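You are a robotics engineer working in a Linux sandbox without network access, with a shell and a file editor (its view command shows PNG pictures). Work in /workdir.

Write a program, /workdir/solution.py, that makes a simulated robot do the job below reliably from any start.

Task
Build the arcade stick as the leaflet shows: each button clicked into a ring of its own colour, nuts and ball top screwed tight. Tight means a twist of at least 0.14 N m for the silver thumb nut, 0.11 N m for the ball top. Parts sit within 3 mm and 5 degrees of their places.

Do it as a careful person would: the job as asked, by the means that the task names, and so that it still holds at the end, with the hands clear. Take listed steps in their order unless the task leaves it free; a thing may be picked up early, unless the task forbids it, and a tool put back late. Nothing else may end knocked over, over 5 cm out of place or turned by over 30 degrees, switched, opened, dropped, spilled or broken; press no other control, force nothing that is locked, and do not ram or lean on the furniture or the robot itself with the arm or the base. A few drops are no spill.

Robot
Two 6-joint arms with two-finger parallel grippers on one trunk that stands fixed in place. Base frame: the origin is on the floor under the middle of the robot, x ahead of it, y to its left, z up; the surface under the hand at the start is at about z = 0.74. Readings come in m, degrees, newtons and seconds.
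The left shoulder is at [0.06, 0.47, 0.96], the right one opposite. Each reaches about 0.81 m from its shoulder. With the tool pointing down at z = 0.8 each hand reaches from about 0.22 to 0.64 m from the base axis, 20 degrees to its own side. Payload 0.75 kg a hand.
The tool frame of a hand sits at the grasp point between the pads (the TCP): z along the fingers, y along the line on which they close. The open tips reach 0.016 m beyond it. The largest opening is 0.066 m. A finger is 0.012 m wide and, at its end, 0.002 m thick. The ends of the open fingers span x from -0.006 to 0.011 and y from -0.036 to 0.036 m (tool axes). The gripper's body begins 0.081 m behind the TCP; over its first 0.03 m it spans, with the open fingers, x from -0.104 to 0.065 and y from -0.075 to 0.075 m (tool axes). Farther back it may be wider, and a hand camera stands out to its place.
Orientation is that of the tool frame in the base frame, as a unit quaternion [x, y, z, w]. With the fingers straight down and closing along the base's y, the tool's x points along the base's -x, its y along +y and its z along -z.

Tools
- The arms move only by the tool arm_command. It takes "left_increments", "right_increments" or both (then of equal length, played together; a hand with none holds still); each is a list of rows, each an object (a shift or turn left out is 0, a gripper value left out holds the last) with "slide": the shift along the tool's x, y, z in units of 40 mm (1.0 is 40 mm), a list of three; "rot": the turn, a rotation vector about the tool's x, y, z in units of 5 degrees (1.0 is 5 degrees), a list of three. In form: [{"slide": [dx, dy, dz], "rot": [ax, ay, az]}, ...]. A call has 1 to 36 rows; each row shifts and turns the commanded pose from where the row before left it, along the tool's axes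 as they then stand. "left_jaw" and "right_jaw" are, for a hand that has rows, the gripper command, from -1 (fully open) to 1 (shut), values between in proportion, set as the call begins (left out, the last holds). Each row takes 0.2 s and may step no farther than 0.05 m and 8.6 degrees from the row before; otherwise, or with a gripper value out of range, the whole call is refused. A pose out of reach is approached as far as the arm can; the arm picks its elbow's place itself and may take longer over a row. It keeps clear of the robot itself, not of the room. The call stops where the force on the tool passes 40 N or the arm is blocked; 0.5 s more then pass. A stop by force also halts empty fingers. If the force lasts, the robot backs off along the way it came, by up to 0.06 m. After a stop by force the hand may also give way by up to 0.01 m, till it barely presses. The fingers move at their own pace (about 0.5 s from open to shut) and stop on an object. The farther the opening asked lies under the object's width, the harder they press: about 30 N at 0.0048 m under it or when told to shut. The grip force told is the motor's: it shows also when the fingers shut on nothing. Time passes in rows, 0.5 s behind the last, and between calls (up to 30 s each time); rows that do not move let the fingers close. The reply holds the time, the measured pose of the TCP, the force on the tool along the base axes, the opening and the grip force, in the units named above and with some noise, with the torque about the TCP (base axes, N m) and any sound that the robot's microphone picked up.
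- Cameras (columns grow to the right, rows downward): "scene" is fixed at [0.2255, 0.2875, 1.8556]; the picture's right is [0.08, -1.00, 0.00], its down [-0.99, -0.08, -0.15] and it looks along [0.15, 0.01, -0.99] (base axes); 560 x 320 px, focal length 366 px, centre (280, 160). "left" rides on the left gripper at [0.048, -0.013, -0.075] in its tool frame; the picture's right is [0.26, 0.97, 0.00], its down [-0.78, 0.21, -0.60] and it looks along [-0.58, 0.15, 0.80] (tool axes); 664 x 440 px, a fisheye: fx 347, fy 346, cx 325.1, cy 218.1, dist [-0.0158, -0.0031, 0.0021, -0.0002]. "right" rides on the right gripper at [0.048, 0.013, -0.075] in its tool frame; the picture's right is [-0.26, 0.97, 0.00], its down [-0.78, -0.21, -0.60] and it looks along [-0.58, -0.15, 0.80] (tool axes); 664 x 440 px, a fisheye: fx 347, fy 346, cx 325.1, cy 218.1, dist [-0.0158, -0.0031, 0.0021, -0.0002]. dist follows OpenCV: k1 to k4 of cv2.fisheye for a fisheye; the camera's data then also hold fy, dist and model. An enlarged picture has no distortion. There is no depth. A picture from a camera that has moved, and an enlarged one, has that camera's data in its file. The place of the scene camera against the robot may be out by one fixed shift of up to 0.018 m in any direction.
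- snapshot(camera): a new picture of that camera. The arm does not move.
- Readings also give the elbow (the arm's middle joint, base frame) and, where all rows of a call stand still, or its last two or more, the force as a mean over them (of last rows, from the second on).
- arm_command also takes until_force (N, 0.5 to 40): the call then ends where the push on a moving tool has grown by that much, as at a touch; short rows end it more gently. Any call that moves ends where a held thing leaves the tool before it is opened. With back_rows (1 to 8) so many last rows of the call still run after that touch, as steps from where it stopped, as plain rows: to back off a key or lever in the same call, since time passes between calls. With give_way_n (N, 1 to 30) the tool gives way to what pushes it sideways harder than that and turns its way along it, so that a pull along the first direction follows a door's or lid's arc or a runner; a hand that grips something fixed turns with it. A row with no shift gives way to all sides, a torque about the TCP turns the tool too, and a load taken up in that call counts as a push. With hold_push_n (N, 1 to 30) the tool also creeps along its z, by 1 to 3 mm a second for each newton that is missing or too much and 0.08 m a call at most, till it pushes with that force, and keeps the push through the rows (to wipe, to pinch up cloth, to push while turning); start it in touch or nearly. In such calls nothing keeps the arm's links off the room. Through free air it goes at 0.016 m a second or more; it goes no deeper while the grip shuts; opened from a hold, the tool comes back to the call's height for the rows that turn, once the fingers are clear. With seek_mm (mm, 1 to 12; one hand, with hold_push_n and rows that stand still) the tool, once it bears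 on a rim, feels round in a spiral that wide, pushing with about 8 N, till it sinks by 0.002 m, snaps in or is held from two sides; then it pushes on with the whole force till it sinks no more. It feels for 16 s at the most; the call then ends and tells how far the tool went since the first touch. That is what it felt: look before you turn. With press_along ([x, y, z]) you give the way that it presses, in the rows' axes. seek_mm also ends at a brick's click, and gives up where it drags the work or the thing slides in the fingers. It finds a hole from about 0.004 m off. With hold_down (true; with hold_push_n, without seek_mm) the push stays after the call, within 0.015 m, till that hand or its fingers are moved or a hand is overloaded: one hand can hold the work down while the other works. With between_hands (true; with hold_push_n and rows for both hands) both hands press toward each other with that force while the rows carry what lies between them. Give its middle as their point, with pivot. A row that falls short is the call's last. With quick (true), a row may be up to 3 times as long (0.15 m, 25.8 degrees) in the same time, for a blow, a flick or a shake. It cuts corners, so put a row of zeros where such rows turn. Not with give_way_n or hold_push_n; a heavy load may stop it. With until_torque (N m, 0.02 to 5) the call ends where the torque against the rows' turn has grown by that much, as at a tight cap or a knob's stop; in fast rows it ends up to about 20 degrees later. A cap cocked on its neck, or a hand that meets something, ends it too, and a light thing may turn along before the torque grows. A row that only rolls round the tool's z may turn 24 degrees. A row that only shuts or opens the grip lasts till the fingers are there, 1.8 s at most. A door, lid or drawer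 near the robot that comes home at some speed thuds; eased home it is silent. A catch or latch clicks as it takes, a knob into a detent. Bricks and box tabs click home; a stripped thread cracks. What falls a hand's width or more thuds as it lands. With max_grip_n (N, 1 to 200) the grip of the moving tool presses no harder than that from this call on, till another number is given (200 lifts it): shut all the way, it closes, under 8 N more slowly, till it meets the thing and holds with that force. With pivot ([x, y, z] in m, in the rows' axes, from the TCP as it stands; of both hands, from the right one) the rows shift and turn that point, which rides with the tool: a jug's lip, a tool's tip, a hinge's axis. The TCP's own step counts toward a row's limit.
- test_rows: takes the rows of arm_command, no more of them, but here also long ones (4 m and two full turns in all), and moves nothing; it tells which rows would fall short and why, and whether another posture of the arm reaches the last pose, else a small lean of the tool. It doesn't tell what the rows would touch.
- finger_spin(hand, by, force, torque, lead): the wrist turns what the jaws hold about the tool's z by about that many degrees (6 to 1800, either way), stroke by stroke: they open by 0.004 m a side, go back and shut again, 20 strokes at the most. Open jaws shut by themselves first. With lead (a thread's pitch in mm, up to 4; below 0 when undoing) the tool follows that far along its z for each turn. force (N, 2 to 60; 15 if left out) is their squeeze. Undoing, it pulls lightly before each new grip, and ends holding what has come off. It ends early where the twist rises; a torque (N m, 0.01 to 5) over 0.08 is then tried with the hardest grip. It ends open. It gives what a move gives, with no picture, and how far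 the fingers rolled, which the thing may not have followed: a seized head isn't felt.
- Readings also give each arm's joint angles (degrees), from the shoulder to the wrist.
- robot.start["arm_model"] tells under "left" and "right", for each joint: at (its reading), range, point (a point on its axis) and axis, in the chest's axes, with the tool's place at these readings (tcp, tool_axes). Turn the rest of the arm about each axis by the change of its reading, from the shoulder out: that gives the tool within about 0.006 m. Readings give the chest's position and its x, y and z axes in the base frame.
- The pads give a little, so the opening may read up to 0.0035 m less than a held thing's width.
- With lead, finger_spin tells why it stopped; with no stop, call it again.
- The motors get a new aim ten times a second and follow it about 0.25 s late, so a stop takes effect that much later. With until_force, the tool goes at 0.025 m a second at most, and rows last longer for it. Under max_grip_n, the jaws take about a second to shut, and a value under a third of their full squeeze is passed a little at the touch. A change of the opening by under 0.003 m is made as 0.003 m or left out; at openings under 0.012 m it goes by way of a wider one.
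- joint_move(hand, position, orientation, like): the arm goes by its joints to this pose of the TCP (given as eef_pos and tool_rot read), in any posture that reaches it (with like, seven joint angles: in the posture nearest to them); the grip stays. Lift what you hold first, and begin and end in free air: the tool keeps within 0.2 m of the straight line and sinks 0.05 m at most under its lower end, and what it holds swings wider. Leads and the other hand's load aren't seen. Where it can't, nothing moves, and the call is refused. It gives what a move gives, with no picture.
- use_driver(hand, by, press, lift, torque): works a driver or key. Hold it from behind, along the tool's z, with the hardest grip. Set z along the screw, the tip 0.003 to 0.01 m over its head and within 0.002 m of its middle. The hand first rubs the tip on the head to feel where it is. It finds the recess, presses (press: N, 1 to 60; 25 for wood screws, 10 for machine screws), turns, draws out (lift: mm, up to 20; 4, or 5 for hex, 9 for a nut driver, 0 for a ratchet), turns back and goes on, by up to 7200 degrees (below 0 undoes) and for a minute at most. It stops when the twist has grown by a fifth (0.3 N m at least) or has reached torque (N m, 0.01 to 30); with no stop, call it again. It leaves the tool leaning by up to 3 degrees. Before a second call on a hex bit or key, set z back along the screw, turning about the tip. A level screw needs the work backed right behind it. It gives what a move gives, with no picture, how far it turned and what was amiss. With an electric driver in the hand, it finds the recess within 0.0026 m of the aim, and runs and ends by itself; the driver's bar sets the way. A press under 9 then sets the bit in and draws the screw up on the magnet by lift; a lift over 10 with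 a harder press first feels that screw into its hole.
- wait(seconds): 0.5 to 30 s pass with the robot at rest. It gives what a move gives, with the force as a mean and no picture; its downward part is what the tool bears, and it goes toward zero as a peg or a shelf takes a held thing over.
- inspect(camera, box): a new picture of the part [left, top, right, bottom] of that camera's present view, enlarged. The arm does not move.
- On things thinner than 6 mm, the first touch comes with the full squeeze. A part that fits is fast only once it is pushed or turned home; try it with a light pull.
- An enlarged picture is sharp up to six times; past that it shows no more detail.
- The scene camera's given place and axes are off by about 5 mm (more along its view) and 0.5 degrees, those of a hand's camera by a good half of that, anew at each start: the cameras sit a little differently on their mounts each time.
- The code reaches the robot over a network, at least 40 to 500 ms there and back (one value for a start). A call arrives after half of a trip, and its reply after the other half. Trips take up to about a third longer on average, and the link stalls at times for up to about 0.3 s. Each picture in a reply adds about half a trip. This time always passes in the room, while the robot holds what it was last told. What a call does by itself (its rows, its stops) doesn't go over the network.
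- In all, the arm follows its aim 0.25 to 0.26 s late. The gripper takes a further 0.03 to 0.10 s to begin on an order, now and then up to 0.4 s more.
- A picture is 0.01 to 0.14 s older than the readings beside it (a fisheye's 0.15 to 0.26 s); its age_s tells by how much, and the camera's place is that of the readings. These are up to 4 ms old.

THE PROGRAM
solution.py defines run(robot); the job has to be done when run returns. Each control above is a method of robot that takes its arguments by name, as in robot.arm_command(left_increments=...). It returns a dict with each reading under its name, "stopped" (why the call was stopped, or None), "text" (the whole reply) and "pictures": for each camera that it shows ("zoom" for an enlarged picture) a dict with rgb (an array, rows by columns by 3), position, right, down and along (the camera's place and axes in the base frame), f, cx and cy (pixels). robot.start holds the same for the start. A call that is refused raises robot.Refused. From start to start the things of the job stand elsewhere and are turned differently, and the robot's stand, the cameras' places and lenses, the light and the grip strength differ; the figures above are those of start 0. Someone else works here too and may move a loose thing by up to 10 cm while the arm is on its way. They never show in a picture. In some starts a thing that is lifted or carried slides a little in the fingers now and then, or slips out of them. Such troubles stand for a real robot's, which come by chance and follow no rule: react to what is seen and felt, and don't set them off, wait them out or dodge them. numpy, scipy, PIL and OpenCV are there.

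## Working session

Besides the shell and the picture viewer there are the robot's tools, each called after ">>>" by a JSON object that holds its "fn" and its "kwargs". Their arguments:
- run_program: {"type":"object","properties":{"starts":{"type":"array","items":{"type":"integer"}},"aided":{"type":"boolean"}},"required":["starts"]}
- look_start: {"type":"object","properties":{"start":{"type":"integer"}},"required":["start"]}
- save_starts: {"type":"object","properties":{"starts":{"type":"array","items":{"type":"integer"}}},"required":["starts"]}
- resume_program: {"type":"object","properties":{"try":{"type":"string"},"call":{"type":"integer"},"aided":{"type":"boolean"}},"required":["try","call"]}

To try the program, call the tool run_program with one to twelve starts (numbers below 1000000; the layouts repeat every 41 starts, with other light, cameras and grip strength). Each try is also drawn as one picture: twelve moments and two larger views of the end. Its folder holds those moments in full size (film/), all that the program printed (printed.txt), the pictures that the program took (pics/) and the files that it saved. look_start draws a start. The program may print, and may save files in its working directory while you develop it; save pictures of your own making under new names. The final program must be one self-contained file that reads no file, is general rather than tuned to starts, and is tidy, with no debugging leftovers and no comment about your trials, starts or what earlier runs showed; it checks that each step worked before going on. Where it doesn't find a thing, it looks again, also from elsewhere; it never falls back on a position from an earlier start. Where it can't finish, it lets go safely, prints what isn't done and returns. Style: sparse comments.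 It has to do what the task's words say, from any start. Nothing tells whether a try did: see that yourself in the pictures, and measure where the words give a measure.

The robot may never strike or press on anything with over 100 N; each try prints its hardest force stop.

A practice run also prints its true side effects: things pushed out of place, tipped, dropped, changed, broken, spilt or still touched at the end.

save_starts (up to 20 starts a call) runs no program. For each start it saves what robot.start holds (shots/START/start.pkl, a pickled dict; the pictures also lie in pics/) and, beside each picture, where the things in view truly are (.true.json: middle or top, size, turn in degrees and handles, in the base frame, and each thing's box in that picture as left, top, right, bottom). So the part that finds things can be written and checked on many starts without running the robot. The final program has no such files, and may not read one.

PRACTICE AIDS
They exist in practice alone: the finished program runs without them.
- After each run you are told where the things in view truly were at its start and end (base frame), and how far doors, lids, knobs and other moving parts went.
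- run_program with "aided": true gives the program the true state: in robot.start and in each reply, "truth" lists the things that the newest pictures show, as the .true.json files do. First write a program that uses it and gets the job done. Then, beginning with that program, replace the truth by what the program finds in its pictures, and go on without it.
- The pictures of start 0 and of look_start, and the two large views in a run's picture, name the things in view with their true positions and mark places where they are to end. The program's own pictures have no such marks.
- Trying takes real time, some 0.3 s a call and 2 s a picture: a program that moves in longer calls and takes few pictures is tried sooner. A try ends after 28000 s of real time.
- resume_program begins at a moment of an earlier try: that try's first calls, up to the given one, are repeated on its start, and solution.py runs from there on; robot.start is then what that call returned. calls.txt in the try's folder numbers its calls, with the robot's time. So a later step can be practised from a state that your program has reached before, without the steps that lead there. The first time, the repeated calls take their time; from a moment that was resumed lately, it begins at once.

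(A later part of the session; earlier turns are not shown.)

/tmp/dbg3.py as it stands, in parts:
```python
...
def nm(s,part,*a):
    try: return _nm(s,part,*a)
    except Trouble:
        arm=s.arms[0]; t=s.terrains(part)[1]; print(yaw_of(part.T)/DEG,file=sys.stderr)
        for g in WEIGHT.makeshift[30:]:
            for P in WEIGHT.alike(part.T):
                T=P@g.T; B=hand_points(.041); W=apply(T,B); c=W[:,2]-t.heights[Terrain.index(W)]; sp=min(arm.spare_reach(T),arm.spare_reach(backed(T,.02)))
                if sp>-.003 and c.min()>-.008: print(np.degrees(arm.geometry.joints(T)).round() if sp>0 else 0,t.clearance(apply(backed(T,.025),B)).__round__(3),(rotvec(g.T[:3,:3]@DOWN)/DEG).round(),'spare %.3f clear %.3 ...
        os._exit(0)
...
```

```bash
cd /workdir; sed -i 's/np.degrees(arm.geometry.joints(T)).round() if sp>0 else 0/(lambda q:q is not None and np.degrees(q).round())(arm.geometry.joints(T,spare=.005))/' /tmp/dbg3.py; python3 /tmp/dbg3.py 18 2>&1 | cut -c1-200; grep -n "def joints" -A14 src/d_kin.py; grep -n "def inverse" -A24 src/d_kin.py
```

```text
96.0
False 0.033 [ -8. -20.   1.] spare 0.002 clear 0.003 low 0.0057 [ 0.09  -0.036 -0.058] [0.572 0.313 0.802]
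[ 19.  66.  36.  21.  74. -70.] 0.023 [ -4. -20.   1.] spare 0.014 clear -0.006 low 0.0066 [ 0.019  -0.0403 -0.025 ] [0.573 0.234 0.793]
False 0.013 [4. 0. 0.] spare 0.005 clear -0.004 low 0.0085 [-0.0072 -0.0403 -0.025 ] [0.572 0.196 0.795]
False 0.03 [8. 0. 0.] spare 0.003 clear -0.003 low 0.0076 [-0.0131  0.037  -0.017 ] [0.571 0.306 0.795]
[ 10.  65.  40.  23.  82. 103.] 0.022 [12. 20.  2.] spare 0.017 clear -0.008 low 0.0055 [-0.0131  0.037  -0.017 ] [0.571 0.315 0.791]
False 0.04 [16. 20.  3.] spare 0.003 clear 0.002 low 0.0046 [-0.016   0.0403 -0.025 ] [0.571 0.321 0.801]
124:    def joints(self, T, load=0.0, spare=0.002):
125-        """The readings at which the tool is truly at T, or None."""
126-        q = self.chain.inverse(inv(self.base) @ T, spare)
127-        if q is not None:
128-            q = 2 * q - self.true_joints(q - self.errors[6:12], load) - self.errors[6:12]
129-            return q if self.chain.allows(q, spare) else None
130-
131-    def slopes(self, q, load, point):
132-        """How a place that is seen at a point shifts and turns with each error."""
133-        T, points, axes = self.chain.links(self.true_joints(q, load))
134-
135-        def turns(directions, origins):
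136-            return np.vstack([np.cross(directions, point - origins).T, directions.T])
137-
138-        joints, shifts = turns(axes, points), np.eye(6)[:, :3]
57:    def inverse(self, T, spare=0.0):
58-        """Elbow-up joint angles for a pose; None where less than `spare` of the reach would be left."""
59-        d = T[:3, 3] - self.hand * T[:3, 2] - self.shoulder
60-        a, b, c = norm(self.upper), self.fore, norm(d)
61-        if spare and not 0.1 < c < a + b - spare:
62-            return None
63-        c = min(c, a + b - 1e-6)
64-        bend = np.arctan2(self.upper[0], self.upper[2])
65-        yaw = np.arctan2(d[1], d[0])
66-        pitch = np.arctan2(np.hypot(d[0], d[1]), d[2]) - np.arccos((a * a + c * c - b * b) / (2 * a * c)) - bend
67-        elbow = np.arccos((c * c - a * a - b * b) / (2 * a * b)) + bend
68-        W = (rot_z(yaw) @ rot_y(pitch + elbow)).T @ T[:3, :3]
69-        q = np.array([self.side * yaw, pitch, elbow, self.side * np.arctan2(W[1, 2], W[0, 2]),
70-                      np.arccos(np.clip(W[2, 2], -1, 1)), self.side * np.arctan2(W[2, 1], -W[2, 0])])
71-        return q
72-
73-    def between(self, q0, q1, shares):
74-        """Joint angles along a way that keeps the tool's height and its distance from the shoulder even."""
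75-        ends = []
76-        for q in (q0, q1):
77-            T = self.forward(q)
78-            d = T[:3, 3] - self.shoulder
79-            azimuth = np.arctan2(d[1], d[0])
80-            ends.append(np.r_[azimuth, np.hypot(d[0], d[1]), d[2], rot_z(-azimuth) @ T[:3, 2], q[5]])
81-        way = []
```

```bash
cd /workdir; ls; wc -l src/*.py
```

```text
__pycache__
dev
pics
runs
shots
solution.py
src
start0
   130 src/a_geom.py
   356 src/b_view.py
   176 src/c_models.py
   190 src/d_kin.py
   230 src/e_arm.py
   242 src/f_bench.py
   227 src/g_find.py
   322 src/h_handle.py
   264 src/i_build.py
    12 src/z_main.py
  2149 total
```

```bash
cd /workdir; cat src/h_handle.py
```

```text
# ---------------------------------------------------------------- taking and setting down

class Handler(Finder):
    """Takes parts up, hands them on over the mat where one arm cannot do the whole way, and seats them."""

    def __init__(self, robot):
        super().__init__(robot)
        self.shunned = np.zeros(3)

    def easiest(self, arm, kind, pose, tool, width, terrains, rise=0.0, give=0.0):
        """Of the turns in which a part looks alike, the one that suits a tool's frame best: cost, pose and opening.
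        The fingers may reach by `give` under the ground."""
        poses, floor = kind.alike(pose), min(self.ground, apply(pose, kind.corners)[:, 2].min()) - 0.001 - give
        tools = poses @ tool
        above = tools + frame(rise * UP) - np.eye(4)
        spare = np.min([arm.spare_reach(T) for T in (tools, above, backed(tools, 0.02))], 0)
        outward = unit((pose[:3, 3] - arm.chain.shoulder) * [1, 1, 0])
        lean, roll = np.arccos(np.clip([-tools[:, 2, 2], -tools[:, :3, 0] @ outward], -1, 1))
        costs = lean / (12 * DEG) + np.maximum(0.03 - spare, 0) / 0.012 + (roll / (130 * DEG)) ** 4
        costs += (tools[:, :3, 1] @ self.shunned) ** 2 * (not rise)
        lowest = tools[:, 2, 3] + (tools[:, 2, :3] @ hand_points(width + 0.007).T).min(1)
        costs[(spare < 0.005) | (lean > 60 * DEG) | (lowest < floor)] = np.inf
        best = np.inf, None, None
        for k in np.argsort(costs):
            for penalty, (play, terrain) in enumerate(itertools.product((0.006, 0.0035), terrains)):
                if costs[k] + penalty >= best[0]:
                    break
                opening = min(width + 2 * play, arm.OPEN)
                body = hand_points(opening)
                if all(terrain.clearance(apply(T, body)) > 0 for T in (tools[k], backed(tools[k], 0.025))):
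                    q = arm.geometry.joints(tools[k], spare=0.005)
                    if q is not None and abs(q[3]) < 75 * DEG and abs(q[5]) < 165 * DEG:
                        cost = costs[k] + penalty + (4 if rise else 1) * max(arm.strain(q, kind.mass), 0)
                        best = min(best, (cost, poses[k], opening), key=lambda option: option[0])
                    break
        return best

    def terrains(self, part):
        """The things round a part with a wide and with a narrow margin."""
        return [self.terrain(margin, part, self.ground - 0.03) for margin in (0.006, 0.002)]

    def costs(self, kind, choices, pose, terrains, rise=0.0, landing=False):
        """What each choice of an arm and a grasp would cost for a part in a pose."""
        costs, give = np.full(len(choices), np.inf), 0.006 * (landing and bool(kind.stands))
        for k, (arm, grasp) in enumerate(choices):
            if not rise or grasp in kind.grasps:
                tool = grasp.tip @ grasp.T if landing and tilt_of(pose) < 45 * DEG else grasp.T
                costs[k] = self.easiest(arm, kind, pose, tool, grasp.width, terrains, rise, give)[0] + grasp.drawback
        return costs

    def resting_places(self, part):
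        """Free and even spots, for the part standing and, if it has fallen over, also lying."""
        kind, terrain, places = part.kind, self.terrain(0.014, part, self.ground - self.MAT), []
        spots = apply(self.site, grid(np.arange(-0.18, 0.2, 0.008), np.arange(-0.43, 0.43, 0.012), [0]))
        spots[:, 2] = self.levels[Terrain.index(spots)]
        spots = spots[terrain.heights[Terrain.index(spots)] < spots[:, 2] + 0.003]
        standing = [rot_z(turn * DEG) for turn in range(0, 180, 180 if kind.round else 45)]
        lying = [rot_z(turn * DEG) @ rot_y(90 * DEG) for turn in range(0, 360, 45) if tilt_of(part.T) > 45 * DEG]
        for turns, (y, count) in itertools.product((standing, lying), ((0, 24), (0.4, 12), (-0.4, 12))):
            for R in turns:
                points = apply(kind.resting(np.zeros(3), R), kind.points[::3])
                margin, left = 0.007 * unit(points * [1, 1, 0] + 1e-9), spots
                for _ in range(-(-count // len(turns))):
                    left = left[np.argsort(np.linalg.norm(left[:, :2] - [0.3, y], axis=1))]
                    for k, spot in enumerate(left):
                        even = np.abs(self.levels[Terrain.index(spot + points + margin)] - spot[2]) < 0.002
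                        if even.mean() > 0.95 and terrain.clearance(spot + points) > -0.003:
                            places.append(kind.resting(spot, R))
                            left = left[k:][np.linalg.norm(left[k:] - spot, axis=1) > 0.03]
                            break
        return places

    def next_move(self, part, goal, rise, fussy, drag):
        """The arm, its grasp and the place for the first move on the easiest route to the goal; no place for a drag."""
        kind, terrains, relay = part.kind, self.terrains(part), 3.0
        for offered in (kind.grasps, kind.grasps + kind.makeshift):
            choices = list(itertools.product(self.arms, offered))
            start = self.costs(kind, choices, part.T, terrains)
            if start.min() < (3 if kind.round else 8) and tilt_of(part.T) < 25 * DEG:
                break
        end = fussy * self.costs(kind, choices, goal, terrains, rise)
        if kind is WEIGHT and np.isfinite(start).any() and (drag or not np.isfinite(start + end).any()):
            trace('route drag', (rotvec(choices[start.argmin()][1].T[:3, :3] @ DOWN) / DEG).round(), choices[start.argmin()][1].touch, part.T[:3, 3].round(3), start.min())
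            return *choices[start.argmin()], None
        uneven = tilt_of(part.T) > 45 * DEG or bool(kind.stands)
        useful = np.isfinite(start) | np.isfinite(end) | uneven
        choices, start, end = list(itertools.compress(choices, useful)), start[useful], end[useful]
        places, arrive, rest = [goal], [end], np.zeros(1)
        if len(choices) and kind is not WEIGHT and not (start + end).min() < start.min() + end.min() + relay:
            places += self.resting_places(part)
            arrive += [self.costs(kind, choices, place, terrains, landing=True) for place in places[1:]]
            leave = [end] + [self.costs(kind, choices, place, terrains) for place in places[1:]] if uneven else arrive
            moves = (np.array(leave)[:, None] + arrive).min(-1) + relay
            rest = np.r_[0, np.full(len(places) - 1, np.inf)]
            for _ in range(3):
                rest = np.minimum(rest, (moves + rest).min(1))
        total = start + np.array(arrive) + rest[:, None]
        if not np.isfinite(total).any():
            raise Trouble(f"the {kind.name} cannot be brought to its place")
        place, choice = np.unravel_index(total.argmin(), total.shape)
        trace('route', kind.name, choices[choice][0].hand, (rotvec(choices[choice][1].T[:3, :3] @ DOWN) / DEG).round(), part.T[:3, 3].round(3), places[place][:3, 3].round(3), 'relay %d' % len(places) * bool(place), total.min())
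        return *choices[choice], places[place]

    def take(self, arm, part, grasp):
        """Takes hold of a part; False if a closer look shows that the grasp does not suit."""
        kind = part.kind
        for attempt in range(4):
            _, pose, opening = self.easiest(arm, kind, part.T, grasp.T, grasp.width, self.terrains(part))
            if pose is None:
                return False
            tool = pose @ grasp.T
            top = part.middle[2] if kind is LEVER and attempt else apply(part.T, kind.corners)[:, 2].max()
            hover = arm.within_reach(backed(tool, (top + 0.034 - tool[2, 3]) / -tool[2, 2]))
            miss = gap(hover, arm.T)
            if attempt and norm(miss[:3]) < 0.012 and norm(miss[3:]) < 20 * DEG:
                break
            self.travel(arm, hover, arm.OPEN)
            self.confirm(arm, part)
        arm.go(hover, opening=opening)
        pads = frame(grasp.pad)
        arm.settle(backed(tool, 0.008) @ pads, pads, 0.0015, 0.003)
        arm.settle(tool @ pads, pads, 0.001, 0.0015)
        if kind is WASHER and pose[2, 3] < self.ground + 0.005:
            arm.press(lifted(tool, -0.001), 3)
        trace('grasp', gap(arm.T, tool), 'opening', opening, 'lift', arm.lift)
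        if arm.T[2, 3] > tool[2, 3] + 0.0035 and kind.round:
            raise Trouble(f"something is in the fingers' way at the {kind.name}")
        arm.set_fingers(0.0)
        trace('width', arm.width)
        if not -0.005 < arm.width - grasp.width < 0.002 + 0.003 * grasp.slanted:
            self.let_go(arm, opening)
            raise Trouble(f"the fingers missed the {kind.name}")
        arm.held, arm.grasp, arm.grip = part, grasp, inv(arm.T) @ pose
        arm.grip[1, 3] -= apply(arm.grip, grasp.touch)[1]
        self.vacate(part)
        return True

    def drag(self, arm):
        """Slides a heavy part over the mat toward the shoulder, round whatever is in the way, and lets it go."""
        body, path = arm.body(), [arm.T]
        roomy, tight = (self.terrain(margin, ground=self.ground - 0.03) for margin in (0.014, 0.005))

        def clashes(T, terrain):
            points = apply(T, body)
            return np.sum(points[:, 2] < terrain.heights[Terrain.index(points)])

        def cost(T):
            return max(norm((T[:3, 3] - arm.chain.shoulder)[:2]), 0.5) + 0.004 * np.sqrt(clashes(T, roomy))

        for _ in range(4):
            options = [path]
            for way in ring(48):
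                ahead = path
                for _ in range(25):
                    T = nudged(ahead[-1], np.r_[0.01 * way, 0, 0, 0])
                    if clashes(T, tight) > clashes(ahead[-1], tight) or arm.spare_reach(T) < 0.003:
                        break
                    ahead = ahead + [T]
                    options.append(ahead)
            path = min(options, key=lambda option: cost(option[-1]) + 0.001 * len(option))
        trace('drag', len(path), path[0][:3, 3].round(3), path[-1][:3, 3].round(3), cost(path[0]), cost(path[-1]))
        arm.follow([arm.joints(T) for T in path[1:]] or [arm.q], 2, push=2)
        trace('dragged', gap(arm.T, path[-1]), arm.width)
        self.let_go(arm, arm.grasp.width + 0.01)

    def hoist(self, arm):
        """Lifts the held part clear. Where the shoulder stalls under it, the elbow lifts and the wrist curls it in."""
        if arm.strain(arm.q, arm.load) < 0.3:
            return arm.go(arm.within_reach(lifted(arm.T, 0.022)), stride=0.006)
        body, before, trail = arm.body(), arm.q, [arm.q]
        arm.glide(before + (BEND - ELBOW) * min(before[2] - 20 * DEG, 16 * DEG) - SHOULDER * DEG, 6, push=0)
        for _ in range(16):
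            q, points = arm.q, apply(arm.T, body)
            strain = arm.strain(q, arm.load)
            if strain < 0 or arm.empty:
                return
            trail.append(q)
            stalled, before = q[1] > before[1] - 0.6 * DEG, q
            terrain = self.terrain(0.008, ground=min(points[:, 2].min() - 0.008, self.ground + 0.07))
            room = min(terrain.clearance(points), 0.008) - 0.001
            steps = [((ELBOW - BEND) * flex + BEND * curl) * DEG for flex in range(-4, 15, 2)
                     for curl in ((0, 4, 8, 12) if stalled else (0, 4))]
            steps = [step for step in steps if (q + step)[4] < 123 * DEG and (q + step)[2] > 17 * DEG
                     and terrain.clearance(apply(arm.geometry.tool(q + step, arm.load), body)) > room]
            step = min(steps, key=lambda step: arm.strain(q + step, arm.load), default=0)
            arm.glide(np.where(SHOULDER, q - (2.5 if strain < 1.1 else 0.5) * DEG, arm.aim + step), 4, push=0)
            trace('hoist', (arm.q / DEG)[[1, 2, 4]].round(1), arm.strain(arm.q, arm.load), arm.T[2, 3])
        if strain > 0.9:
            for q in trail[::-1]:
                arm.glide(q, 6, push=0)
            self.let_go(arm, arm.grasp.width + 0.01)
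            raise Trouble("the shoulder cannot lift the load from there")

    def check_grip(self, arm, view):
        """Measures how the part sits between the fingers."""
        part, R = arm.held, block_diag(arm.T[:3, :3], arm.T[:3, :3])
        if arm.empty:
            raise Trouble(f"the {part.kind.name} slipped out")
        del self.cover(arm, view, part).blockers[1:]
        doubt = R @ spread(0.002, 0.0005, 0.002, 1.5 * DEG, 4 * DEG, 1.5 * DEG) @ R.T
        fit = best_fit(view, part.kind.shape, [arm.T @ arm.grip], doubt, 0.003, 0.55)
        trace('grip', part.kind.name, '', fit, arm.T @ arm.grip, view, part.kind.shape)
        if fit.score > part.kind.passing and not arm.grasp.slanted:
            arm.grip = inv(arm.T) @ fit.T

    def let_go(self, arm, opening):
        """Opens the fingers a little, draws back till there is room, and opens them wide."""
        if arm.held:
            arm.held.T = arm.T @ arm.grip
        arm.held = None
        arm.relax()
        arm.set_fingers(opening)
        terrain, clear = self.terrain(0.004), arm.within_reach(backed(arm.T, 0.025))
        while terrain.clearance(apply(clear, hand_points(arm.OPEN))) < 0.008 and clear[2, 3] < arm.T[2, 3] + 0.1:
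            clear = arm.within_reach(lifted(clear, 0.01))
        arm.go(arm.within_reach(backed(arm.T, 0.025)), clear, stride=0.012)
        arm.set_fingers(arm.OPEN)

    def carry(self, arm, place, rise, tip=np.eye(4)):
        """Carries the held part to `rise` over a place; the place, turned to suit, and the opening for letting go."""
        part, terrains = arm.held, self.terrains(arm.held)
        for tool, allowance in itertools.product((inv(arm.grip), arm.grasp.T), (0, 0.002, 0.008)):
            raised = lifted(place, allowance)
            _, pose, opening = self.easiest(arm, part.kind, raised, tip @ tool, arm.grasp.width, terrains, rise, allowance)
            if pose is not None:
                self.travel(arm, arm.within_reach(lifted(pose @ tip, rise) @ inv(arm.grip)))
                return lifted(pose, -allowance), opening
        raise Trouble(f"the {part.kind.name} sits badly in the hand")

    def set_down(self, arm, place):
        part, tip = arm.held, arm.grasp.tip if tilt_of(place) < 45 * DEG else np.eye(4)
        pose, opening = self.carry(arm, place, 0.018, tip)
        self.check_grip(arm, arm.picture())
        touching = lifted(pose @ tip, np.ptp([apply(T, part.kind.corners)[:, 2].min() for T in (pose, pose @ tip)]))
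        arm.settle(lifted(touching, 0.004 + 0.008 * arm.grasp.slanted), arm.grip, 0.003, 0.003)
        arm.press(touching @ inv(arm.grip), 2)
        self.let_go(arm, opening)
        part.T = frame([*part.T[:2, 3], pose[2, 3]], pose[:3, :3])

    def put_away(self, arm):
        """Sets the held part down on a free spot, or else where it came from."""
        part, terrains = arm.held, self.terrains(arm.held)
        options = [(self.costs(part.kind, [(arm, arm.grasp)], place, terrains, landing=True)[0], place)
                   for place in self.resting_places(part)]
        self.set_down(arm, min(options + [(20, part.T)], key=lambda option: option[0])[1])

    def fetch(self, part, goal, rise, fussy=1.0):
        """Takes a part into the hand that can bring it to its goal."""
        drag = min(norm((part.middle - arm.chain.shoulder)[:2]) for arm in self.arms) > 0.545
        for _ in range(7):
            arm, grasp, place = self.next_move(part, goal, rise, fussy, drag)
            if not self.take(arm, part, grasp):
                continue
            if place is None:
                self.drag(arm)
                drag = False
                continue
            self.hoist(arm)
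            self.check_grip(arm, arm.picture())
            if place is goal:
                return arm
            self.set_down(arm, place)
        raise Trouble(f"the {part.kind.name} did not get near its place")

    def offer(self, arm, seat, entry, pose):
        """Lowers the part to just over its guide, steered by what the camera sees of both; where it has to go."""
        case, doubt = self.case.T, None
        turn = inv(case @ seat)[:3, :3] @ pose[:3, :3]
        for height in (0.014, 0.006, None):
            view = arm.picture()
            self.check_grip(arm, view)
            case, doubt = self.track_case(arm, view, case, doubt)
            pose = case @ seat @ frame(R=turn)
            if height and (arm.T @ arm.grip)[2, 3] > pose[2, 3] + entry + height + 0.003:
                arm.go(lifted(pose, entry + height) @ inv(arm.grip), stride=0.012)
        if not arm.settle(lifted(pose, entry + 0.006), arm.grip, 0.004, 0.0035, arm.held.kind.reach):
            raise Trouble(f"the {arm.held.kind.name} could not be lined up")
        return pose

    def sink(self, arm, pose, level, free):
        """Lowers the part, down to a level by the shoulder alone, till it bears on something; its height then."""
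        aim = None
        for _ in range(16):
            height = (arm.T @ arm.grip)[2, 3] - pose[2, 3]
            trace('   sink', gap(arm.T @ arm.grip, pose), arm.lift - free)
            if arm.empty:
                raise Trouble(f"the {arm.held.kind.name} slipped out")
            if arm.pressed is not None and arm.lift - free > 4.5 or arm.stopped or height < -0.004:
                break
            if aim is None and height > level - 0.0025:
                arm.dip(height - level + 0.0035)
            else:
                aim = (height if aim is None else aim) - np.clip(height + 0.002, 0.003, 0.006)
                arm.follow(arm.way([lifted(pose, aim) @ inv(arm.grip)], 0.004, q=arm.pressed), 0, 0)
        return height

    def insert(self, arm, pose, entry, catch, home):
        """Taps round the likeliest spots till the part goes into its guide and sinks to less than `home` over `pose`."""
        spots = grid(*[np.arange(-4.5, 4.6, 0.3) * MM] * 2)
        apart, radius = np.linalg.norm(spots[:, None] - spots, axis=-1), np.linalg.norm(spots, axis=1)
        prior = np.exp(-0.5 * (radius / 0.0008) ** 2) + 0.03 * (radius < 0.003)
        belief, level, centre, free = prior, entry, np.zeros(2), arm.lift
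        for _ in range(12):
            aim = centre + spots[np.argmax(1 / (1 + (apart / catch) ** 4) @ belief)]
            target = nudged(pose, np.r_[aim, 0, 0, 0, 0])
            landing = aim + arm.line_up(lifted(target, level), arm.grip, 0.45 * catch, arm.held.kind.reach)
            trace('tap', aim * 1e3, landing * 1e3)
            height = self.sink(arm, target, level, free)
            if height < home:
                return target
            if height < level - 0.004:
                belief, centre, catch = prior, aim, 0.0008
            else:
                belief = belief * (1 - 0.9 / (1 + (np.linalg.norm(centre + spots - landing, axis=1) / catch) ** 4))
            level = height + 0.0005
            for _ in range(4):
                height = (arm.T @ arm.grip)[2, 3] - pose[2, 3]
                if height < level + 0.0015:
                    arm.rise(level + 0.004 - height)
        raise Trouble(f"the {arm.held.kind.name} did not go in")
```

```bash
cd /workdir; cat src/i_build.py src/z_main.py
```

```text
# ---------------------------------------------------------------- the job

class Place:
    """Where a part belongs in the case's axes (mm). It is brought to `short` above that; from there, `entry` is the
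    height at which it meets its guide, `rise` the one to come in at, `catch` how far the guide may be missed, and
    `home` the height under which it has gone in. A part with a `torque` is screwed on, at first for `free` degrees
    in long strokes."""

    def __init__(self, kind, at, z, entry, rise, catch, home, short=0.0, yaw=0, torque=0.0, free=0):
        self.kind, self.torque, self.free, self.short = kind, torque, free * DEG, short * MM
        self.seat = frame(np.array([*at, z]) * MM, rot_z(yaw * DEG))
        self.stop = lifted(self.seat, self.short)
        self.entry, self.rise, self.catch, self.home = np.array([entry, rise, catch, home]) * MM
        self.colour, self.part, self.done, self.turned, self.twists, self.presses = None, None, False, 0.0, [], 0

    def __str__(self):
        x, y = self.seat[:2, 3] / MM
        return f"the {self.kind.name} at ({x:.0f}, {y:.0f}) mm in the case"


def leaflet():
    """The places in the order of the leaflet's steps."""
    return [Place(BOARD, BOARD_SEAT, 7.7, 7.3, 55, 1.1, 3.5, yaw=90),
            Place(WEIGHT, WEIGHT_SEAT, FLOOR, 6, 58, 1.6, 2.8, yaw=90),
            Place(LEVER, SHAFT, FLOOR, 12, 58, 1.8, 5),
            Place(PANEL, (0, 0), RIM, 16, 58, 1.1, 5),
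            *[Place(NUT, at, PANEL_TOP, 6, 20, 1.6, 3, short=6, torque=0.14, free=1400) for at in STUDS],
            *[Place(BUTTON, at, PANEL_TOP - 20.1, 12.1, 26, 2.5, 5, short=8) for at in RINGS],
            Place(WASHER, SHAFT, PANEL_TOP, 37, 50, 1.8, 16, short=6),
            Place(SLEEVE, SHAFT, PANEL_TOP + 3, 40, 54, 1.8, 4),
            Place(BALL, SHAFT, PANEL_TOP + 32, 5, 20, 1.6, 3, short=6, torque=0.11)]


class Builder(Handler):
    """Builds the parts in, one place after the other."""

    TIPS = frame([0.0036, 0, 0.016])

    def __init__(self, robot):
        super().__init__(robot)
        self.places, self.focus = leaflet(), None

    def build(self):
        self.find_case()
        for arm in self.arms:
            self.calibrate(arm)
        self.focus = apply(self.site, [0, 0.3, 0])
        self.survey(lambda: not self.missing(), self.focus, 0.3)
        for place in self.places:
            self.fill(place)

    def fill(self, place):
        for attempt in range(8):
            self.shunned = 1.5 * (attempt > 0) * rot_z(1.2 * attempt)[0]
            try:
                if place.kind is BUTTON and not place.colour:
                    self.read_rings()
                if not place.part:
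                    self.put_in(place)
                if place.kind is BUTTON:
                    self.click(place)
                elif place.torque:
                    self.screw(place)
                place.done = True
                return
            except (Trouble, self.robot.Refused) as trouble:
                print(f"{trouble}; trying again")
                self.recover()
        raise Trouble(f"too many tries for {place}")

    def recover(self):
        """Gets the hands free and clear, and finds out where the case stands now."""
        for arm in self.arms:
            with contextlib.suppress(Trouble):
                self.free_hand(arm)
        arm = self.arm_for(self.case.T[:3, 3])
        for distance, span in ((0.26, 0.015), (0.33, 0.06)):
            with contextlib.suppress(Trouble):
                if self.look_at(arm, self.case.T[:3, 3], distance):
                    self.track_case(arm, arm.picture(self.case.T[:3, 3], 0.34), span=span)
                    return

    def free_hand(self, arm):
        if arm.parked:
            return
        self.focus = arm.T[:3, 3]
        if arm.held and arm.empty:
            self.parts.remove(arm.held)
            arm.held = None
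        if not arm.held:
            return self.let_go(arm, min(arm.width + 0.008, arm.OPEN))
        arm.relax()
        with contextlib.suppress(Trouble):
            if self.on_case(arm.T[:3, 3]):
                low = apply(arm.T, arm.body())[:, 2].min()
                arm.go(arm.within_reach(lifted(arm.T, max(self.ground + 0.105 - low, 0.002))), stride=0.008)
            else:
                self.hoist(arm)
            self.put_away(arm)
        if arm.held:
            self.lower_here(arm)

    def lower_here(self, arm):
        """Lowers the held part straight down till it bears on something, and lets it go."""
        free = arm.lift
        for _ in range(40):
            arm.follow(arm.way([arm.within_reach(lifted(arm.geometry.tool(arm.aim, arm.load), -0.008))]), push=0)
            if arm.lift - free > 6 or arm.stopped:
                break
        self.let_go(arm, min(arm.width + 0.008, arm.OPEN))

    def arm_for(self, point):
        return min(self.arms, key=lambda arm: lean_of(arm.stance(point)) + 2 * DEG * arm.parked)

    def read_rings(self):
        """Takes the colour of each ring from pictures of the panel."""
        middle = apply(self.case.T, np.array([0, -41, PANEL_TOP]) * MM)
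        arm, places = self.arm_for(middle), [place for place in self.places if place.kind is BUTTON]
        for distance in (0.22, 0.28, 0.18):
            if all(place.colour for place in places) or not self.look_at(arm, middle, distance):
                continue
            view = arm.picture(middle, 0.24)
            case, _ = self.track_case(arm, view)
            for place in places:
                points = apply(case, ring(36) * 0.0172 + [*place.seat[:2, 3], PANEL_TOP * MM])
                points = points[view.sees(points)]
                colour = len(points) > 12 and colour_name(arm.tints(view.sample(view.project(points))))
                place.colour = place.colour or (colour if colour in BUTTON.colours else None)
        trace('rings', [place.colour for place in places])
        if not all(place.colour for place in places):
            raise Trouble("the rings' colours could not be told")

    def choose(self, place):
        """The handiest loose part for a place; it is looked for if none is known."""
        def known():
            return self.loose(place.kind, place.colour)

        for distance in (0.27, 0.21):
            if not known() and self.on_case(self.focus):
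                self.search_case(place.kind, self.focus)
            self.survey(known, self.focus, distance)
            self.focus = self.focus if known() else self.case.T[:3, 3]
        if not known():
            raise Trouble(f"no {place.kind.name} was found")
        goal = apply(self.case.T, place.seat[:3, 3])
        return min(known(), key=lambda part: norm(part.middle - goal) + 0.1 * tilt_of(part.T))

    def put_in(self, place):
        part = self.choose(place)
        arm = self.fetch(part, self.case.T @ place.stop, place.rise, 3 if place.torque else 1)
        pose, opening = self.carry(arm, self.case.T @ place.stop, place.rise)
        pose = self.offer(arm, place.stop, place.entry, pose)
        pose = self.insert(arm, pose, place.entry, place.catch, place.home)
        seat = place.seat @ frame(R=rot_z(yaw_of(inv(self.case.T @ place.seat) @ pose)))
        if place.torque:
            place.turned, place.twists = 0.0, []
            self.stroke(arm, place, min(arm.roll + 2 * self.sweep(arm.T), 160 * DEG))
        self.let_go(arm, opening)
        self.examine(arm, part, seat, place.short if place.torque else 0.0)
        place.part = part

    def examine(self, arm, part, seat, proud):
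        """Checks in a picture that a part lies on its seat, or stands as much proud of it as it may."""
        part.T = self.case.T @ lifted(seat, proud)
        case, _ = self.track_case(arm, arm.picture())
        expected = part.T = case @ lifted(seat, proud)
        fit = self.measure(arm, part, 0.5 * DEG if part.kind.round else 3 * DEG, 0.004)
        miss = gap(fit.T, expected)
        if fit.score < part.kind.passing - 0.08:
            self.parts.remove(part)
            raise Trouble(f"the {part.kind.name} does not show in its place")
        if norm(miss[:2]) > 0.003 or miss[2] > (0.0045 if part.kind.round else 0.003) or norm(miss[3:]) * part.kind.reach > 0.003:
            part.T = fit.T
            raise Trouble(f"the {part.kind.name} is not on its seat")
        part.T, part.seat = self.case.T @ seat, seat

    def click(self, place):
        """Presses a button with the finger tips, harder and harder, till it snaps in."""
        top = apply(place.part.T, BUTTON.height * UP)
        arm = self.arm_for(top)
        R = arm.stance(top)
        goal = frame(top, R if arm.parked else swing(arm.T[:3, 2], R[:, 2]) @ arm.T[:3, :3])
        self.travel(arm, lifted(goal, 0.016) @ inv(self.TIPS), 0.012)
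        arm.settle(lifted(goal, 0.005), self.TIPS, 0.0012, 0.003)
        arm.heard, free = "", arm.lift
        for push in range(16, 71, 5):
            arm.press(goal @ inv(self.TIPS), push)
            trace('  press', push, arm.lift, gap(arm.T @ self.TIPS, goal))
            firm = arm.stopped or arm.lift - free > 33
            if "snap" in arm.heard or firm:
                break
        if firm and abs((arm.T @ self.TIPS)[2, 3] - top[2]) < 0.006:
            place.presses += 1
        arm.relax()
        arm.go(arm.within_reach(lifted(arm.T, 0.025)), stride=0.012)
        if "snap" not in arm.heard and place.presses < 3:
            raise Trouble("a button did not click in")

    @staticmethod
    def sweep(tool):
        """How far the hand may roll either way on a screw: less so when it leans."""
        return (160 if lean_of(tool) < 9.5 * DEG else 45) * DEG

    def screw(self, place):
        """Turns a part down its thread, stroke by stroke, till it is tight."""
        grasp = place.kind.grasps[0]
        arm = self.arm_for(apply(self.case.T @ place.stop, grasp.touch))
        pads, opening = frame(grasp.pad[2] * UP), grasp.width + 0.012
        for stroke in range(70):
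            R = arm.stance(apply(self.case.T @ place.stop, grasp.touch))
            sweep = self.sweep(R)
            proud = place.short * np.clip(1 - place.turned / (2100 * DEG), 0, 1)
            height = grasp.touch[2] + proud + (0.0015 + 0.006 * np.sin(lean_of(R))) * (place.kind is NUT)
            if stroke:
                arm.relax()
                arm.set_fingers(opening)
                arm.turn(-sweep - arm.roll)
            else:
                above = frame(apply(self.case.T @ place.seat, (height + 0.03) * UP), R @ rot_z(-sweep))
                self.travel(arm, above @ inv(pads), opening)
            case, _ = self.track_case(arm, arm.picture())
            arm.settle(frame(apply(case @ place.seat, height * UP), R @ rot_z(-sweep)), pads, 0.001, 0.0018)
            arm.set_fingers(0.0)
            if abs(arm.width - grasp.width + 0.001) > 0.004:
                raise Trouble(f"the fingers missed the {place.kind.name}")
            if self.stroke(arm, place, sweep):
                break
        else:
            raise Trouble(f"the {place.kind.name} does not get tight")
        self.let_go(arm, opening)
        self.examine(arm, place.part, place.part.seat, 0.0)

    def stroke(self, arm, place, end):
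        """Rolls the hand on to `end`, in small steps where the part may get tight; True once it is."""
        pads, felt = frame(place.kind.grasps[0].pad[2] * UP), [0.0]
        start, width = (arm.T @ pads)[:2, 3], arm.width
        while arm.roll < end - 2 * DEG:
            step = 4 * DEG if felt[-1] > 0.07 else max(place.free - place.turned, 16 * DEG)
            step, roll = min(step, end - arm.roll), arm.roll
            arm.turn(step, push=2, **({"until_torque": 0.15} if step > 20 * DEG else {}))
            place.turned += arm.roll - roll
            place.twists.append(arm.twist)
            felt.append(arm.twist - np.clip(np.median(place.twists), 0.02, 0.1))
            drift = norm((arm.T @ pads)[:2, 3] - start)
            trace('  turn %.0f twist %.3f lag %.2f drift %.1f z %.1f width %.1f lift %.1f' % (place.turned / DEG, arm.twist, arm.chain.side * (arm.aim[5] - arm.q[5]) / DEG, drift * 1e3, ((arm.T @ pads)[2, 3] - (self.case.T @ place.seat)[2, 3]) * 1e3, arm.width * 1e3, arm.lift))
            if np.mean(felt[-2:]) > place.torque + 0.04 or len(felt) > 5 and np.mean(felt[-5:]) > place.torque + 0.015:
                return True
            if arm.stopped:
                place.free = min(place.free, place.turned + 300 * DEG) * (felt[-1] < 0.07)
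            if arm.stopped or arm.width < width - 0.0025 or drift > 0.004:
                break
        return False

    def withdraw(self):
        """Leaves the hands empty and away from the work."""
        for arm in self.arms if self.case else ():
            with contextlib.suppress(Trouble, self.robot.Refused):
                if arm.held:
                    self.free_hand(arm)
            with contextlib.suppress(Trouble, self.robot.Refused):
                if not arm.parked:
                    self.travel(arm, None, None if arm.held else arm.OPEN)


def run(robot):
    builder = Builder(robot)
    try:
        builder.build()
    except (Trouble, robot.Refused) as trouble:
        print(f"Giving up: {trouble}.")
    finally:
        builder.withdraw()
    undone = [str(place) for place in builder.places if not place.done]
    print("Not done: " + "; ".join(undone) + "." if undone else "The arcade stick is built.")
```

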